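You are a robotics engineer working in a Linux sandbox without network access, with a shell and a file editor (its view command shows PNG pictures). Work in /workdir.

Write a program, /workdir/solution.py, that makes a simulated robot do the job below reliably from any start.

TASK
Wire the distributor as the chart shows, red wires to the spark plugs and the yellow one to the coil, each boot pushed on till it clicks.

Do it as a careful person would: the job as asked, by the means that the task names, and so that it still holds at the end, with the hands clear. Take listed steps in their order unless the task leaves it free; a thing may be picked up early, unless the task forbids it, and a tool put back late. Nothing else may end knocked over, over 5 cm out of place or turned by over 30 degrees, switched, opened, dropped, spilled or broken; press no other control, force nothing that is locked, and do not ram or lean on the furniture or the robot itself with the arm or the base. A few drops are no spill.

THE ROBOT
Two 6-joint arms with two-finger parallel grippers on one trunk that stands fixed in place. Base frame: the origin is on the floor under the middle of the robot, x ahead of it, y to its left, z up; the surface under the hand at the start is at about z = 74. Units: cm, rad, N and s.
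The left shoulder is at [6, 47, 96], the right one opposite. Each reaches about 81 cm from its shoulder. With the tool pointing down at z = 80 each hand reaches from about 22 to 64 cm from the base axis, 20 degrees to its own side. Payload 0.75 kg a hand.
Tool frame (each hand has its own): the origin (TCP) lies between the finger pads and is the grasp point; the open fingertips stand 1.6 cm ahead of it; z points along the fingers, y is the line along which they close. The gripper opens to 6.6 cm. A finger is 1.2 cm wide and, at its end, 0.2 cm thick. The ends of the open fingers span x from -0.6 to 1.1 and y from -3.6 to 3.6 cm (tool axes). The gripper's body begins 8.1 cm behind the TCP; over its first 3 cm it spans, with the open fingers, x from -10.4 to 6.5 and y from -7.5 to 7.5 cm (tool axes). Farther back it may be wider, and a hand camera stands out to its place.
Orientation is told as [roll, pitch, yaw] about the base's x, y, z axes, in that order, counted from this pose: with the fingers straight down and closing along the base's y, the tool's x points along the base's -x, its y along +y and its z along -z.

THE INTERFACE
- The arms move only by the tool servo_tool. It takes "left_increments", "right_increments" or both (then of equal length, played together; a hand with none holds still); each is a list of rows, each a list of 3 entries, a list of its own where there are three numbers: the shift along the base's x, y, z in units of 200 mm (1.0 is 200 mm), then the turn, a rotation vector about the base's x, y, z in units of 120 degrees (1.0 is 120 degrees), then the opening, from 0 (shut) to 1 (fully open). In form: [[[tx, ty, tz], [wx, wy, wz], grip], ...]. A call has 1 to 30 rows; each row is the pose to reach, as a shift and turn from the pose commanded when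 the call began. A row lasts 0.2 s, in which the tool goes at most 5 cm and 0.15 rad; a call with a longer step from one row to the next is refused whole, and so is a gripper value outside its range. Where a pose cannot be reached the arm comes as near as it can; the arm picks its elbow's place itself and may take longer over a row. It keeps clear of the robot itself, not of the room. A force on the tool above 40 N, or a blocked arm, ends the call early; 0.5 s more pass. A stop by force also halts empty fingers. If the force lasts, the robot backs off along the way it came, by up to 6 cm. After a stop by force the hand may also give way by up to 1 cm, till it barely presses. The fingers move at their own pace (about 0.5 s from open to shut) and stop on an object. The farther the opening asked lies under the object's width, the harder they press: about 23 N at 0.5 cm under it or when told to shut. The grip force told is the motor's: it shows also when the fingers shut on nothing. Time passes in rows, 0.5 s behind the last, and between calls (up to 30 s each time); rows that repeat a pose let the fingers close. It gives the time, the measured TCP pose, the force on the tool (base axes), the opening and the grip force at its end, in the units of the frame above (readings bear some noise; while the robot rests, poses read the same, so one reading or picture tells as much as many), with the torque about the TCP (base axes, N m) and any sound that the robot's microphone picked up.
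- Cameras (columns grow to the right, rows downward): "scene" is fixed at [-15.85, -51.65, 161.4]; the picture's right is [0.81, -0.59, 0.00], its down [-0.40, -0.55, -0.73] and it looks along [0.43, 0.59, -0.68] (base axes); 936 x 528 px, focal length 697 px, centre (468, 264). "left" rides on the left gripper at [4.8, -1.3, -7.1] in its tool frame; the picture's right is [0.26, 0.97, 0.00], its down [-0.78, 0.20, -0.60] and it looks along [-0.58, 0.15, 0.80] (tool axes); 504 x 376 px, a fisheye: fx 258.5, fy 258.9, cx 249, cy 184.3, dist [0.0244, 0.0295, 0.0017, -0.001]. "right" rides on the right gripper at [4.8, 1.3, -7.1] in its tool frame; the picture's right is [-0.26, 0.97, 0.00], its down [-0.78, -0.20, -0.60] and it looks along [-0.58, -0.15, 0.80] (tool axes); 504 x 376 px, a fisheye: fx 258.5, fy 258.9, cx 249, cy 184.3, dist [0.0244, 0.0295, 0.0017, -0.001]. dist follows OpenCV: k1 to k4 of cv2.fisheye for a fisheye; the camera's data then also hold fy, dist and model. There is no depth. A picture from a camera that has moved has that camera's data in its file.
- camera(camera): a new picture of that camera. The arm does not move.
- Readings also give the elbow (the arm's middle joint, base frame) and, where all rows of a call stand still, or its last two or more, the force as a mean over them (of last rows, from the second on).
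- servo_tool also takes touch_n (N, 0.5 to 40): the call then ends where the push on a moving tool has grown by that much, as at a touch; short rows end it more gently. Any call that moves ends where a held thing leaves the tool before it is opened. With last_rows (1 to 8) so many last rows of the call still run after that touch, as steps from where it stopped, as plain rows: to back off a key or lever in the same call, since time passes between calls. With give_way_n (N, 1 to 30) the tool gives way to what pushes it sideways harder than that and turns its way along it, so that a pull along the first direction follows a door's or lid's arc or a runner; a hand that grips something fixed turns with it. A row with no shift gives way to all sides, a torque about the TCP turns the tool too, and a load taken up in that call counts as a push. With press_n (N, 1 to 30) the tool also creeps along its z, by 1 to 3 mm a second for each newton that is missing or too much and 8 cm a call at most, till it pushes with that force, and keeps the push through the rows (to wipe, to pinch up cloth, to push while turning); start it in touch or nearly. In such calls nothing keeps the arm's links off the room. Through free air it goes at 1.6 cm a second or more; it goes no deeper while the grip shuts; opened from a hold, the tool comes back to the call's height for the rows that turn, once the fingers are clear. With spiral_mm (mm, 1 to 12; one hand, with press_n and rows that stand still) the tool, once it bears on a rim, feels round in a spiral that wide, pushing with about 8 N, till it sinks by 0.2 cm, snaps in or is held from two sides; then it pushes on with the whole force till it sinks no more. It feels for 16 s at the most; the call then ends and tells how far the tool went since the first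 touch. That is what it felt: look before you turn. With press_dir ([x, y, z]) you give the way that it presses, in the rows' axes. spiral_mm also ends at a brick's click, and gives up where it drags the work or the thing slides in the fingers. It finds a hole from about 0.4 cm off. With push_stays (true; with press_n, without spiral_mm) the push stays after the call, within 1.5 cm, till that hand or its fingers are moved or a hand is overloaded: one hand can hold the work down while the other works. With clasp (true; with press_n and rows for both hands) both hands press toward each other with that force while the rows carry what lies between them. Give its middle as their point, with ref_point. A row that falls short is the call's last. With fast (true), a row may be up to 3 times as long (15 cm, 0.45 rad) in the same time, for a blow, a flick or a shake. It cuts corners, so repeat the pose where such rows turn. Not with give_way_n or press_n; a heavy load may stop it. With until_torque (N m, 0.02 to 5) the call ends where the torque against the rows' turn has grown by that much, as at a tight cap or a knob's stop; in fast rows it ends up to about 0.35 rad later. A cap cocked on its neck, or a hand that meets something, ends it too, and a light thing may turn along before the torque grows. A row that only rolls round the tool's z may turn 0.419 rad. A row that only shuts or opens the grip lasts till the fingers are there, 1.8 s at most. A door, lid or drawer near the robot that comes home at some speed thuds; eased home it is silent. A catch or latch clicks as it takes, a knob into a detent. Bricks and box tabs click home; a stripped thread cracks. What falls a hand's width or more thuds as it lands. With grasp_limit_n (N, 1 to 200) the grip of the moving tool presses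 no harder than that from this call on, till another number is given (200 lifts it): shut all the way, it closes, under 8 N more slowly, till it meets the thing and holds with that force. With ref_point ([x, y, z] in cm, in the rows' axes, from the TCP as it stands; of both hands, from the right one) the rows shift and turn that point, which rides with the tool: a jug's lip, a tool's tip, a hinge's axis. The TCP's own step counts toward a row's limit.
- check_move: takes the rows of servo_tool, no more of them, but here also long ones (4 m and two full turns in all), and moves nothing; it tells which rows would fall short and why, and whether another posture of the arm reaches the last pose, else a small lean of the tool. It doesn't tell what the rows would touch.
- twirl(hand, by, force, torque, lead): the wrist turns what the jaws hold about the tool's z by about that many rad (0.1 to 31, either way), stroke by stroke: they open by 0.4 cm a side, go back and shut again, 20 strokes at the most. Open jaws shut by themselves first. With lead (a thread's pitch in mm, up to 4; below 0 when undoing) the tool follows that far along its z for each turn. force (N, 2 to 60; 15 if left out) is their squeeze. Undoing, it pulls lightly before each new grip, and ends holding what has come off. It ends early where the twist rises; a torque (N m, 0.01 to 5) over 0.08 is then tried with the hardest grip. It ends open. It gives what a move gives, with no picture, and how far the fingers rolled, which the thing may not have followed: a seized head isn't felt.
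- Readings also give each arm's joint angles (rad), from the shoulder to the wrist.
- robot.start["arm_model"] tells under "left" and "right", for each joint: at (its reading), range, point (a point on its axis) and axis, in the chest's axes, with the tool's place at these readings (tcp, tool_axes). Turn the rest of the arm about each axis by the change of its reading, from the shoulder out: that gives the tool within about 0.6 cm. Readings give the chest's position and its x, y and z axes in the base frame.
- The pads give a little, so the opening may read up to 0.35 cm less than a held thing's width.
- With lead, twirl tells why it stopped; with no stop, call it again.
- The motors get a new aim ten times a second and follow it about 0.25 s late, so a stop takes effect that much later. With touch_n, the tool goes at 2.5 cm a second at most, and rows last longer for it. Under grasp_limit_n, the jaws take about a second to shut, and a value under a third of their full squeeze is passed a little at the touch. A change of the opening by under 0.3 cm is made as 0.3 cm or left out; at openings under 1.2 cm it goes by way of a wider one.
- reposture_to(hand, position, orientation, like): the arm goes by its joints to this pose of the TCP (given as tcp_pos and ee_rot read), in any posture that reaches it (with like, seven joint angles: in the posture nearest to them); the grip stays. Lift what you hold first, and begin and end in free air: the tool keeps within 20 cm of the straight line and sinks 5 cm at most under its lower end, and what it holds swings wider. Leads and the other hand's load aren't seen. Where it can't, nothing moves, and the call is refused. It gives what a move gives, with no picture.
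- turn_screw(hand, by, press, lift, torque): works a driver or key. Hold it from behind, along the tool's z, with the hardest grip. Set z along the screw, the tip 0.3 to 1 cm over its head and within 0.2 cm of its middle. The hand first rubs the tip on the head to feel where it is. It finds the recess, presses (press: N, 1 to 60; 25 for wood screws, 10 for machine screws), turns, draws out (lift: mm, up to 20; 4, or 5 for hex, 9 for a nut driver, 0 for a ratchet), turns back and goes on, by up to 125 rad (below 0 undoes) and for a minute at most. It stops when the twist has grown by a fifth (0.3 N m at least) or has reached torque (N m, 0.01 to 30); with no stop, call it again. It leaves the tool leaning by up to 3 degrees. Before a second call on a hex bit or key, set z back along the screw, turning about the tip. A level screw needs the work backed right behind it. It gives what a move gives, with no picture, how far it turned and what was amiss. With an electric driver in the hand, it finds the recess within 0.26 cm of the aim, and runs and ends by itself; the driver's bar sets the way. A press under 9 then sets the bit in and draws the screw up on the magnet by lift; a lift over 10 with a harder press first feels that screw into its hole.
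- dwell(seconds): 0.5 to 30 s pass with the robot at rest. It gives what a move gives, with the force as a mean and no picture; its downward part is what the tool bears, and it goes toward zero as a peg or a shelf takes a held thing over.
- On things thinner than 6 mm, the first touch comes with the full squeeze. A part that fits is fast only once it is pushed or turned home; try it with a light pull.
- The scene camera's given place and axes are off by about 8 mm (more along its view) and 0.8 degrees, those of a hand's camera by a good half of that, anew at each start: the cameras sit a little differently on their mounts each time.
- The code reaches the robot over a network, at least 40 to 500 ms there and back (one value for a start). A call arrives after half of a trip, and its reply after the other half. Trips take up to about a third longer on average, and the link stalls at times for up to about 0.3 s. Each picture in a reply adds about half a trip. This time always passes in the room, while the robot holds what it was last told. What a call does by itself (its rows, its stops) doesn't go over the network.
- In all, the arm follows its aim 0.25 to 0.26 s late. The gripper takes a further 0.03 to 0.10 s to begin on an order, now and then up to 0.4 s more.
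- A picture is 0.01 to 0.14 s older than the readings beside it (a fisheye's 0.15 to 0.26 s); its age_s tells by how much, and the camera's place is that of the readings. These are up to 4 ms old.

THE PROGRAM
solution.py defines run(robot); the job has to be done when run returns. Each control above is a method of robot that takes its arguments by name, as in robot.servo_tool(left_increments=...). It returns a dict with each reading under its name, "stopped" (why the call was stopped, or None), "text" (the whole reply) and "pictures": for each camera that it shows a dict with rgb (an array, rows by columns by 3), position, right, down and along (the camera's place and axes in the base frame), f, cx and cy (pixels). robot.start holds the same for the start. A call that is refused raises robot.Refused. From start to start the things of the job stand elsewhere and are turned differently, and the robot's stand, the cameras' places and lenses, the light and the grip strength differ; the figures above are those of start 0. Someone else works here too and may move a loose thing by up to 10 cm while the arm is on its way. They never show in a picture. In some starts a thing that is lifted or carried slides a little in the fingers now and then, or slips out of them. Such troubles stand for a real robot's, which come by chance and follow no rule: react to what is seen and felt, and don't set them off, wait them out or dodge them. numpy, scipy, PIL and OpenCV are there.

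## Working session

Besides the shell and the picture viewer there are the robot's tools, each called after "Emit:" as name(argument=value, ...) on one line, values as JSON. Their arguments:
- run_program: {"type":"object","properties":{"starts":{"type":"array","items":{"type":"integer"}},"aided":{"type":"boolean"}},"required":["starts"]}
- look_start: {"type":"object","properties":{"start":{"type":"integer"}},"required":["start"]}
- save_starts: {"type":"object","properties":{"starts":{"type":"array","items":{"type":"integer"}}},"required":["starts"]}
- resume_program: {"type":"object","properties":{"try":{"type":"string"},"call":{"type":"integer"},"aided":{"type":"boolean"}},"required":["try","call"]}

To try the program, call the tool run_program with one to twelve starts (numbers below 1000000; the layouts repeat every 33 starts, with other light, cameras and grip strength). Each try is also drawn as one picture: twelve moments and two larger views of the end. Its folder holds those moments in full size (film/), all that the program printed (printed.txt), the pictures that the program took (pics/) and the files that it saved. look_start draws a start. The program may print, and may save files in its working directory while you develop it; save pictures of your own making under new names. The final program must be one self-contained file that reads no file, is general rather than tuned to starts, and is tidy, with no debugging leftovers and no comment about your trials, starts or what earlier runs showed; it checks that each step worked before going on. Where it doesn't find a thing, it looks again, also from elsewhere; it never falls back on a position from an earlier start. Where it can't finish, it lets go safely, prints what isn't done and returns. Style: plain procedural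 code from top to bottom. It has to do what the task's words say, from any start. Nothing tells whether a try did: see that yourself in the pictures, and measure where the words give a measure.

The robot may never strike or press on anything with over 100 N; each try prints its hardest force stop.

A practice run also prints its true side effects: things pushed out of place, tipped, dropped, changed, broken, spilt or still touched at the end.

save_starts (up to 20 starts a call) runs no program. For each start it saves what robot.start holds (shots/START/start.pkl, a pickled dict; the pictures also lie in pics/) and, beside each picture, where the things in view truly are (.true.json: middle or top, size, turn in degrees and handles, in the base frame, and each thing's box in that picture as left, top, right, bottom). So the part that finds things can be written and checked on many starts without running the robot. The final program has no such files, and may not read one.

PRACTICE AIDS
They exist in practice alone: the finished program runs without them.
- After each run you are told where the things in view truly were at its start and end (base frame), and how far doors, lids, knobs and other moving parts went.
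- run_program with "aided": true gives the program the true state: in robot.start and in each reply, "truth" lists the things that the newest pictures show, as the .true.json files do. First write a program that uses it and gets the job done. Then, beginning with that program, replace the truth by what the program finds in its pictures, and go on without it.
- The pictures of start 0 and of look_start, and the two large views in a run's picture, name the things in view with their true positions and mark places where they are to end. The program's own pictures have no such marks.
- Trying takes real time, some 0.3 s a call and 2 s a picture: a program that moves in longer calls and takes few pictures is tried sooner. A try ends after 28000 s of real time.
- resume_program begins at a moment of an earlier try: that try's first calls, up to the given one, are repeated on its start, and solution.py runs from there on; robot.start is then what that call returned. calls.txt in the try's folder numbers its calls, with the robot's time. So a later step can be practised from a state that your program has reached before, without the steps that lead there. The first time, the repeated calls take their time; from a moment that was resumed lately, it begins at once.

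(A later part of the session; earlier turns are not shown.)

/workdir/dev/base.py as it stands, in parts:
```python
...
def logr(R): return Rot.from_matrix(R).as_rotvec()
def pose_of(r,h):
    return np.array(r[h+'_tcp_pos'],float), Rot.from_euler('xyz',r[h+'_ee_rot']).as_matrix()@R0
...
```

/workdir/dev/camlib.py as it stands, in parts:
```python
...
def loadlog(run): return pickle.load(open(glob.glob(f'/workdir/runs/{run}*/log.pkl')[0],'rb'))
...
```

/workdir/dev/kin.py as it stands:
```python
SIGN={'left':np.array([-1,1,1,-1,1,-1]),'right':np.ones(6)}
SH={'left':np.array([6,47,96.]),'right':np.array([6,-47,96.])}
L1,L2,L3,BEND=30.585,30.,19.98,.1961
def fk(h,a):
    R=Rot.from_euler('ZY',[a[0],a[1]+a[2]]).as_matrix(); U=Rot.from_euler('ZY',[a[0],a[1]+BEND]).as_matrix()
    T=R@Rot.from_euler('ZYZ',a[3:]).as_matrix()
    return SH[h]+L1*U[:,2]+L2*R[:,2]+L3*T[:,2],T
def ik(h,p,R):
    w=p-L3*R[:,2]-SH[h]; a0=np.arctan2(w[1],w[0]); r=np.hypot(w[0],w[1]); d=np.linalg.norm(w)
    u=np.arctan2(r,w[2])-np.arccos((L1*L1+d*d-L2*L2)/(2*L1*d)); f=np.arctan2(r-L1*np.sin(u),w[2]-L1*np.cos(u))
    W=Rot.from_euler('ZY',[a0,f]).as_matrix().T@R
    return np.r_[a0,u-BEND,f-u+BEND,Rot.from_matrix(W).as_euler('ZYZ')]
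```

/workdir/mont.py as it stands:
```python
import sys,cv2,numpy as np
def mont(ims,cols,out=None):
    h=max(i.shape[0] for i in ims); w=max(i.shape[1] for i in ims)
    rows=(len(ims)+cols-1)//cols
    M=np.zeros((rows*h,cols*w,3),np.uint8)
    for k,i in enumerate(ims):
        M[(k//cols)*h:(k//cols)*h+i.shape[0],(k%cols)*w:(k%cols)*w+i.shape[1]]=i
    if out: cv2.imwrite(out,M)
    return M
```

```bash
cd /workdir/dev; cat > t6.py <<'E'
from base import *
exec(open('kin.py').read())
for s,h in((0,'right'),(3,'left')):
    L=pickle.load(open(f'../runs/010_start{s}/log.pkl','rb'))
    X=[(a,SIGN[h]*np.array(r[h+'_joint angles'])[[0,1,3,4,5,6]],pose_of(r,h),r[h+'_contact_force']) for hh,a,r in L if hh==h]; C=np.array([x[0] for x in X]); Q=np.array([x[1] for x in X])
    for i in list(range(30))+[-4,-3,-2,-1]: p,R=fk(h,Q[i]); print(np.int32(np.rint(1000*(Q[i]-C[i]))),np.int32(np.rint(1000*(Q[i]-Q[i-1]))),np.int32(np.rint(1000*(C[i]-C[i-1]))),p-X[i][2][0],np.int32(1000*logr(R@X[i][2][1].T)),X[i][3])
print(L[-1][2])
E
python t6.py | cut -c1-1500
```

```text
[-3  5 11 11 15 -5] [-30   1  67 -28 -17  42] [-28  29  66 -40 -29  52] [ 0.04 -0.    0.03] [1 0 0] [-6.7, -11.6, -0.8]
[-3  5  7  3  7 -6] [ 4  4  0 -4 -4  3] [4 4 4 4 4 4] [ 0.01 -0.02 -0.03] [-2  0  0] [-3.2, -7.3, 1.8]
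[-4  3  3  4  2 -3] [ 3  2  0  5 -1  7] [4 4 4 4 4 4] [ 0.01 -0.02 -0.04] [0 2 0] [-0.2, -0.9, 3.7]
[-3  4 -1 -1  1  0] [ 5  5  0 -1  3  7] [4 4 4 4 4 4] [ 0.04 -0.05 -0.02] [-2  0 -1] [1.1, 0.1, 4.1]
[-5  7 -4  0  1 -2] [2 7 1 5 4 2] [4 4 4 4 4 4] [ 0.02 -0.01 -0.01] [0 1 0] [0.6, -1.5, 2.5]
[-5  6 -6  8  0 -6] [ 4  3  2 12  3  0] [4 4 4 4 4 4] [-0.   -0.03  0.02] [0 0 0] [1.1, 0.7, 3.7]
[-2  9 -5  6  1 -6] [7 7 5 2 5 4] [4 4 4 4 4 4] [-0.03  0.01 -0.03] [0 0 0] [-1.3, -3.9, 1.8]
[-3  7 -2  0 -3  0] [ 3  2  7 -2  0 10] [4 4 4 4 4 4] [ 0.03 -0.03 -0.05] [0 1 0] [1.5, 1.1, 4.4]
[ 1 11  1  9  5 -5] [ 0  0 -1  5  4 -9] [-4 -4 -4 -4 -4 -4] [ 0.05 -0.01  0.03] [-1  0  0] [-7.3, -12.6, -1.1]
[ 5 17  5  5  9  1] [ 0  2  0 -8  0  2] [-4 -4 -4 -4 -4 -4] [ 0.   -0.01 -0.09] [-1  1  0] [-5.9, -10.1, -1.2]
[ 0 21  7  9  6 -7] [ -9   0  -2   0  -7 -12] [-4 -4 -4 -4 -4 -4] [ 0.01 -0.03 -0.09] [-1  2  0] [-3.6, -4.6, -1.3]
[ 4 25  9  6  8  0] [ 0  0 -2 -7 -2  3] [-4 -4 -4 -4 -4 -4] [ 0.02  0.01 -0.04] [0 0 1] [-3.5, -4.8, -2.6]
[ 3 29  8  8 10 -3] [-5  0 -5 -2 -2 -7] [-4 -4 -4 -4 -4 -4] [ 0.02  0.04 -0.02] [-1  0  1] [-3.1, -3.3, -3.2]
[ 4 33 12  8  9  1] [-3  0  0 -4 -5  0] [-4 -4 -4 -4 -4 -4] [-0.04  0.04 -0.04] [-1  0  2] [-3.0, -1.4, -3.4]
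[ 4 37 16 -3  4  5] [ -4   0   0 -15  -9   0] [-4 -4 -4 -4 -4 -4] [ 0.   -0.03 -0.1 ] [-2  1  0] [0.5, 3.0, -3.7]
[ 5 39 15 -5  7  8] [-3 -2 -5 -6 -1 -1] [-4 -4 -4 -4 -4 -4] [ 0.03 -0.01  0.06] [-1  0  0] [0.1, 1.3, -4.6]
[ 5 43 12  3 11 -2] [ -4   0  -7   4   0 -14] [-4 -4 -4 -4 -4 -4] [-0.02  0.02  0.02] [0 0 0] [-0.3, -0.2, -6.3]
[ 6 44 16  3 11  2] [-3 -3  0 -4 -4  0] [-4 -4 -4 -4 -4 -4] [-0.02  0.   -0.06] [0 0 0] [-1.0, 0.6, -6.4]
[ 4 44 13  7  8 -5] [ -6  -4  -7   0  -7 -11] [-4 -4 -4 -4 -4 -4] [ 0.   -0.02 -0.06] [-1  0  0] [0.7, 1.6, -5.2]
[ 3 45 13  8  7 -3] [-5 -3 -4 -3 -5 -2] [-4 -4 -4 -4 -4 -4] [-0.01  0.01 -0.05] [-1  0  0] [-0.3, 1.6, -5.9]
[-1 41  8 -1  1  0] [ 0  0 -1 -5 -2  7] [4 4 4 4 4 4] [-0.02  0.05 -0.03] [0 1 3] [2.8, 3.4, -4.1]
[-1 37  4  2  1 -2] [4 0 0 7 4 2] [4 4 4 4 4 4] [-0.02  0.03 -0.09] [-2  0  3] [2.4, 0.6, -4.7]
[-4 31  1  5 -2 -2] [ 1 -2  1  7  1  4] [4 4 4 4 4 4] [0.02 0.02 0.01] [0 0 1] [5.6, 6.3, -2.4]
[-2 27  6 -5 -4  8] [ 6  0  9 -6  2 14] [4 4 4 4 4 4] [ 0.03 -0.04  0.01] [-1  0  0] [6.7, 9.2, 0.6]
[-3 23  4  2 -4  4] [ 3  0  2 11  4  0] [4 4 4 4 4 4] [-0.04 -0.   -0.04] [-1  1  0] [4.5, 5.1, -0.3]
[-2 19  0  0  2  0] [ 5  0  0  2 10  0] [4 4 4 4 4 4] [ 0.04 -0.06 -0.05] [-1  1 -2] [4.2, 4.1, 1.1]
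[-4 15  1  4 -2 -3] [2 0 5 8 0 1] [4 4 4 4 4 4] [ 0.02  0.01 -0.  ] [0 0 1] [4.2, 5.0, 2.1]
[-3 11  2  0 -4  0] [5 0 5 0 2 7] [4 4 4 4 4 4] [ 0.02  0.02 -0.01] [-1  0  0] [3.8, 3.3, 2.6]
[-2  5  2  3  1 -1] [  4   2   4 -10  14   4] [  3   8   3 -13   9   4] [-0.02  0.   -0.09] [-1  1  0] [-0.1, -2.1, 3.2]
[3 2 4 0 0 1] [0 3 5 0 0 7] [-5  6  4  3  0  5] [ 0.01 -0.01  0.02] [0 0 0] [0.0, 0.2, 4.0]
[-3 34 13  0  1  5] [ 0  0 -2  0  0 -5] [  5  -4  -2   4   3 -12] [ 0.03 -0.04  0.  ] [0 0 0] [-0.2, -3.0, -5.8]
[-1 34 11  0  1  5] [ 2  0 -2  0  0  0] [0 0 0 0 0 0] [-0.01  0.02 -0.01] [0 0 2] [0.0, -1.5, -5.1]
[-1 33  9  0  2  5] [ 0 -1 -2  0  1  0] [0 0 0 0 0 0] [0.01 0.04 0.05] [0 0 0] [0.2, -2.0, -5.7]
[-1 33  9  0  2  5] [0 0 0 0 0 0] [0 0 0 0 0 0] [-0.01  0.01  0.01] [0 0 0] [-0.2, -1.4, -4.9]
[  5   2  -3 -10   5   3] [-22   8  52 -46 -21  57] [-28  29  66 -40 -29  52] [ 0.01  0.04 -0.04] [1 1 1] [0.6, -0.3, 5.4]
[ -1  -2   0 -10  -3  -1] [-2  0  7  4 -4  0] [4 4 4 4 4 4] [-0.01 -0.03  0.01] [ 0  0 -2] [-1.6, -1.2, 5.2]
[-3  1 -1 -4 -5 -5] [ 2  7  3 10  2  0] [4 4 4 4 4 4] [ 0.02 -0.03  0.05] [0 1 0] [-1.1, -0.9, 3.5]
[ 0 -3  2 -6 -9 -2] [7 0 7 2 0 7] [4 4 4 4 4 4] [0.03 0.01 0.03] [ 0  0 -1] [-1.4, -1.3, 4.5]
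[-2 -3  4 -3 -9 -2] [2 4 6 7 4 4] [4 4 4 4 4 4] [ 0.01  0.03 -0.03] [1 1 0] [0.1, -1.2, 4.5]
[-1  2  0 -5 -1  1] [ 5  9  0  2 12  7] [4 4 4 4 4 4] [0.01 0.05 0.  ] [2 0 0] [-0.6, 1.8, 3.7]
[ 0 -1 -3 -9 -5  2] [5 1 1 0 0 5] [4 4 4 4 4 4] [-0.    0.03 -0.  ] [0 1 0] [-1.3, -0.4, 5.5]
[-4 -1  2 -5 -6 -5] [ 0  4  9  8  3 -3] [4 4 4 4 4 4] [-0.01  0.   -0.02] [0 2 0] [0.0, -0.8, 4.1]
[ 0  5  6 -4 -2  0] [ 0  2  0 -3  0  1] [-4 -4 -4 -4 -4 -4] [ 0.03 -0.02 -0.06] [0 1 0] [1.0, 4.3, -0.2]
[ 2  9  8 -7  2  6] [-2  0 -2 -7  0  2] [-4 -4 -4 -4 -4 -4] [ 0.01 -0.06  0.01] [ 0  0 -2] [-1.3, 6.2, -0.9]
[ 5 13 12 -5 -1  0] [ -1   0   0  -2  -7 -10] [-4 -4 -4 -4 -4 -4] [ 0.03  0.02 -0.04] [1 1 0] [-0.2, 1.2, -2.7]
[ 2 15 13 -3  0  0] [-7 -2 -3 -2 -3 -4] [-4 -4 -4 -4 -4 -4] [ 0.   -0.03  0.02] [-1  1  0] [0.3, 1.5, -4.2]
[ 2 19 13 -2  2  4] [-4  0 -4 -3 -2  0] [-4 -4 -4 -4 -4 -4] [-0.01  0.02  0.01] [0 0 1] [0.6, 1.4, -5.6]
[ 3 23 10 -5  3 -1] [-3  0 -7 -7 -3 -9] [-4 -4 -4 -4 -4 -4] [0.01 0.01 0.01] [1 1 1] [0.5, -0.5, -6.5]
[ 3 22 13 -1  0  0] [-4 -5 -1  0 -7 -3] [-4 -4 -4 -4 -4 -4] [-0.    0.02 -0.01] [1 0 0] [2.5, -2.3, -5.8]
[ 4 26 13  3  0  2] [-3  0 -4  0 -4 -2] [-4 -4 -4 -4 -4 -4] [ 0.01 -0.03 -0.02] [ 2  0 -1] [0.6, -1.3, -7.3]
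[ 4 24 12 -2  1  6] [-4 -6 -5 -9 -3  0] [-4 -4 -4 -4 -4 -4] [-0.02 -0.02  0.03] [0 0 0] [1.2, -0.1, -7.0]
[ 3 27 11 -3  3  0] [ -5  -1  -5  -5  -2 -10] [-4 -4 -4 -4 -4 -4] [-0.01 -0.02 -0.02] [ 2  0 -2] [1.3, -1.2, -8.2]
[ 2 27 11 -1  3  0] [-5 -4 -4 -2 -4 -4] [-4 -4 -4 -4 -4 -4] [ 0.    0.   -0.03] [0 1 0] [0.4, -0.5, -7.4]
[ 4 24 10 -4 -3  4] [ -2  -7  -5  -7 -10   0] [-4 -4 -4 -4 -4 -4] [ 0.    0.   -0.02] [0 2 0] [-0.5, -1.0, -7.3]
[ 0 18  6 -4 -4 -2] [ 0 -2  0  4  3 -2] [4 4 4 4 4 4] [ 0.02 -0.04 -0.01] [0 0 0] [2.4, -2.9, -3.6]
[-2 14  2 -8 -4  3] [2 0 0 0 4 9] [4 4 4 4 4 4] [ 0.01  0.03 -0.03] [1 1 1] [0.0, -1.9, -1.9]
[ 2 10 -2 -7 -8  1] [8 0 0 5 0 2] [4 4 4 4 4 4] [-0.01 -0.   -0.04] [0 1 0] [-0.7, -4.7, 1.7]
[-2  6  1 -2 -9 -3] [0 0 7 9 3 0] [4 4 4 4 4 4] [-0.02 -0.03  0.  ] [ 0  2 -2] [0.7, -3.2, 3.1]
[-2  2 -1 -8 -6  0] [ 4  0  2 -2  7  7] [4 4 4 4 4 4] [ 0.01  0.03 -0.04] [2 1 1] [0.1, -0.4, 2.8]
[-3 -2  0 -3 -8 -4] [3 0 5 9 2 0] [4 4 4 4 4 4] [ 0.   -0.04  0.01] [1 0 0] [-0.4, -1.9, 4.9]
[-3  3 -2 -7 -1 -6] [ 4  9  2  0 11  2] [4 4 4 4 4 4] [ 0.01  0.05 -0.  ] [1 1 2] [0.5, -1.5, 3.0]
[-4  1 -5 -9 -2  2] [ 3  2  1  2  3 12] [4 4 4 4 4 4] [ 0.02 -0.04  0.05] [0 0 0] [-0.2, -1.0, 4.1]
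[-6  2 -2  2  0 -2] [ 2 10  6 -2 11  0] [  3   8   3 -13   9   4] [ 0.02  0.05 -0.01] [1 0 0] [0.8, -0.2, 3.9]
[ 2  2 -3 -3  1 -3] [ 2  6  3 -2  1  5] [-5  6  4  3  0  5] [ 0.03 -0.02 -0.  ] [0 0 0] [2.0, 0.4, 2.7]
[-2 24 14 -3 -5  1] [ 2 -2  0 11  0 -9] [  5  -4  -2   4   3 -12] [ 0.02 -0.   -0.01] [0 0 0] [0.3, -1.4, -7.0]
[-2 24 12 -3 -5 -2] [ 0  0 -2  0  0 -3] [0 0 0 0 0 0] [-0.01 -0.04 -0.01] [ 0  0 -2] [0.6, -1.6, -6.3]
[-1 23 11 -3 -5 -2] [ 1 -1 -1  0  0  0] [0 0 0 0 0 0] [ 0.   -0.02  0.01] [0 1 0] [1.0, -2.1, -5.8]
[-1 23 11 -3 -3 -2] [0 0 0 0 2 0] [0 0 0 0 0 0] [ 0.01  0.02 -0.03] [2 0 0] [0.2, -3.2, -4.7]
{'stopped': None, 'text': 't: 118.2\nleft_tcp_pos: [31.73, 24.36, 109.65]\nleft_ee_rot: [-0.189, -1.014, 0.22]\nleft_contact_force: [0.6, -2.2, 0.0]\nleft_mean force: [0.52, -1.84, -0.35]\nleft_ft_torque: [-0.03, -0.01, 0.03]\nleft_width: 6.6\nleft_gripper_force: 0.1\nleft_joint angles: [1.206, -0.365, 0.0, 2.142, -1.061, 1.152, 1.677]\nleft_elbow: [4.2, 51.8, 126.1]\nright_tcp_pos: [38.99, -3.31, 98.67]\nright_ee_rot: [0.016, -0.698, 0.375]\nright_contact_force: [-1.4, -2.2, -4.7]\nright_mean force: [-0.65, -1.97, -4.62]\nright_ft_torque: [0.09, -0.1, 0.08]\nright_width: 6.6\nright_gripper_force: 0.1\nright_joint angles: [1.07, 0.33, 0.0, 1.527, -0.593, 0.796, 1.004]\nright_elbow: [13.39, -33.48, 122.49]\nchest position: [-0.02, 0.0, 95.99]\nchest axes: [[1.0, 0.0, 0.0], [0.0, 1.0, 0.0], [0.0, 0.0, 1.0]]', 't': 118.2, 'left_tcp_pos': [31.73, 24.36, 109.65], 'left_ee_rot': [-0.189, -1.014, 0.22], 'left_contact_force': [0.6, -2.2, 0.0], 'left_mean force': [0.52, -1.84, -0.35], 'left_ft_torque': [-0.03, -0.01, 0.03], 'left_width': 6.6, 'left_gripper_force': 0.1, 'left_joint angles': [1.206, -0.365, 0.0, 2.142, -1.061, 1.152, 1.677], 'left_elbow': [4.2, 51.8, 126.1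], 'right_tcp_pos': [38.99, -3.31, 98.67], 'right_ee_rot': [0.016, -0.698, 0.375], 'right_contact_force': [-1.4, -2.2, -4.7], 'right_mean force': [-0.65, -1.97, -4.62], 'right_ft_torque': [0.09, -0.1, 0.08], 'right_width': 6.6, 'right_gripper_force': 0.1, 'right_joint angles': [1.07, 0.33, 0.0, 1.527, -0.593, 0.796, 1.
```

```bash
cd /workdir/dev; cat e2.py; python - <<'E'
from camlib import *
L=loadlog('004')
for i,(tag,r) in enumerate(L[28:44]):
    if tag=='servo': print(i+29,r['t'],r['stopped'],r['right_tcp_pos'],r['right_contact_force'],r['right_joint angles'],[l for l in r['text'].split('\n') if not l.startswith(('t:','left_','right_','chest','left joints','right joints'))])
    else: print(i+29,tag,[(k,p.get('age_s')) for k,p in r['pictures'].items()],r.get('t'),list(r.keys()))
E
cd ..; python - <<'E'
import json,numpy as np
for s in range(33):
    for c in('scene','left','right'):
        T=[t for t in json.load(open(f'shots/{s}/pics/000_{c}.true.json'))['things'] if 'chart' in t['name']]
        if T: print(s,{k:v for k,v in T[0].items() if k not in('name','box')}); break
E
```

```text
def run(robot):
    D=Dev(robot)
    D.cam('scene')
    for p,y,t in [([40,12,104],0,-15),([34,14,100],-20,0),([40,20,98],-30,0),([33,6,98],-30,0),([42,5,99],-40,-10),([28,10,96],-20,20),([31,22,93],-60,20),([38,28,92],-80,25),([46,16,99],-30,-15),([25,12,88],-30,45),([38,35,108],0,-25)]:
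        D.go('left',p,ori(y,t),hold=3); D.cam('left'); 
    D.cam('scene')
    for p,y,t in [([38,-10,104],20,-10),([34,-2,100],40,0),([40,-10,94],80,20),([29,-6,94],50,20),([44,2,100],50,0),([36,-16,90],80,45)]:
        D.go('right',p,ori(y,t),hold=3); D.cam('right')
    D.go('right',[36,-10,110],ori(70,20),hold=3); D.go('right',[36,-5,110],ori(90,45),hold=3)
    D.go('left',[36,14,114],ori(0,0),hold=3,grip=.27); D.cam('right'); D.cam('scene')
    D.go('left',[36,14,114],ori(-90,0),hold=3); D.cam('right'); D.cam('scene')
    D.go('right',[36,-16,115],ori(90,45),hold=3); D.cam('right')
    D.go('left',[36,14,114],ori(0,0),hold=3); D.cam('right'); D.cam('scene')
    D.save()
29 38.0 None [39.69, -9.8, 92.13] [11.5, 11.1, 0.1] [0.75, 0.4, 0.0, 1.518, 0.253, 0.997, -0.763] []
30 cam:right: [('right', 0.182)] None ['stopped', 'text', 'taken', 'truth', 'pictures', 'state']
31 40.4 None [29.53, -6.04, 94.44] [7.3, 11.7, -2.3] [1.094, 0.227, 0.0, 1.709, -0.138, 0.873, 0.284] []
32 cam:right: [('right', 0.164)] None ['stopped', 'text', 'taken', 'truth', 'pictures', 'state']
33 42.2 None [39.84, -0.09, 99.22] [-9.6, -11.7, -3.7] [0.949, 0.927, 0.0, 0.309, -0.012, 1.808, 0.079] ['right hand out of reach, approached as far as the arm can: row 5 (row 5: the arm is stretched; short by 1.7 cm and 0.035 rad)']
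34 cam:right: [('right', 0.162)] None ['stopped', 'text', 'taken', 'truth', 'pictures', 'state']
35 45.3 None [35.94, -16.11, 89.59] [9.4, 8.7, -4.5] [0.548, 0.171, 0.0, 2.164, 1.22, 0.613, -1.822] []
36 cam:right: [('right', 0.163)] None ['stopped', 'text', 'taken', 'truth', 'pictures', 'state']
37 48.2 None [36.12, -10.16, 110.8] [-10.8, -12.0, -10.5] [0.833, 0.187, 0.0, 1.213, 0.129, 1.407, -0.403] []
38 50.4 None [35.99, -4.56, 109.59] [6.8, 7.2, 5.5] [0.757, 0.185, 0.0, 1.403, 0.628, 1.058, -0.986] []
39 53.2 None [36.0, -4.61, 109.52] [4.7, 5.2, 2.8] [0.756, 0.185, 0.0, 1.405, 0.628, 1.056, -0.986] []
40 cam:right: [('right', 0.186)] None ['stopped', 'text', 'taken', 'truth', 'pictures', 'state']
41 cam:scene: [('scene', 0.04)] None ['stopped', 'text', 'taken', 'truth', 'pictures', 'state']
42 57.5 None [36.01, -4.64, 109.48] [2.3, 3.5, 2.7] [0.756, 0.185, 0.0, 1.408, 0.63, 1.056, -0.986] []
43 cam:right: [('right', 0.186)] None ['stopped', 'text', 'taken', 'truth', 'pictures', 'state']
44 cam:scene: [('scene', 0.03)] None ['stopped', 'text', 'taken', 'truth', 'pictures', 'state']
0 {'centre': [71.9, 42.2, 87.3], 'size': [42.0, 19.3, 26.5], 'yaw': -88.0, 'tilt': 0, 'foot_top_z': [74.0, 100.5]}
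2 {'centre': [74.0, 40.3, 87.3], 'size': [42.0, 19.3, 26.5], 'yaw': -84.0, 'tilt': 0, 'foot_top_z': [74.0, 100.5]}
5 {'centre': [69.4, 45.0, 87.3], 'size': [42.0, 19.3, 26.5], 'yaw': -83.0, 'tilt': 0, 'foot_top_z': [74.0, 100.5]}
6 {'centre': [73.5, 41.7, 87.3], 'size': [42.0, 19.3, 26.5], 'yaw': -85.0, 'tilt': 0, 'foot_top_z': [74.0, 100.5]}
18 {'centre': [71.7, 38.6, 87.3], 'size': [42.0, 19.3, 26.5], 'yaw': -97.0, 'tilt': 0, 'foot_top_z': [74.0, 100.5]}
20 {'centre': [73.6, 42.1, 87.3], 'size': [42.0, 19.3, 26.5], 'yaw': -86.0, 'tilt': 0, 'foot_top_z': [74.0, 100.5]}
26 {'centre': [70.2, 37.5, 87.3], 'size': [42.0, 19.3, 26.5], 'yaw': -87.0, 'tilt': 0, 'foot_top_z': [74.0, 100.5]}
```

```bash
cd /workdir/dev; python - <<'E'
from camlib import *
L=loadlog('004'); r=L[29][1]; print(r['text'],r['taken'],{k:v for k,v in r['pictures']['right'].items() if k!='rgb'})
ims=[cv2.resize(cv2.imread(f'../shots/{s}/pics/000_scene.png'),None,fx=.4,fy=.4,interpolation=cv2.INTER_AREA) for s in range(1,26)]
mont(ims,5,'../v/a.png')
E
```

```text
taken  {'position': array([ 37.32, -16.34,  97.36]), 'right': array([-0.91,  0.4 ,  0.11]), 'down': array([0.32, 0.5 , 0.8 ]), 'along': array([ 0.27,  0.77, -0.59]), 'f': 258.5, 'cx': 249.0, 'cy': 184.3, 'fy': 258.9, 'dist': array([ 0.02,  0.03,  0.  , -0.  ]), 'model': 'fisheye', 'age_s': 0.182}
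```

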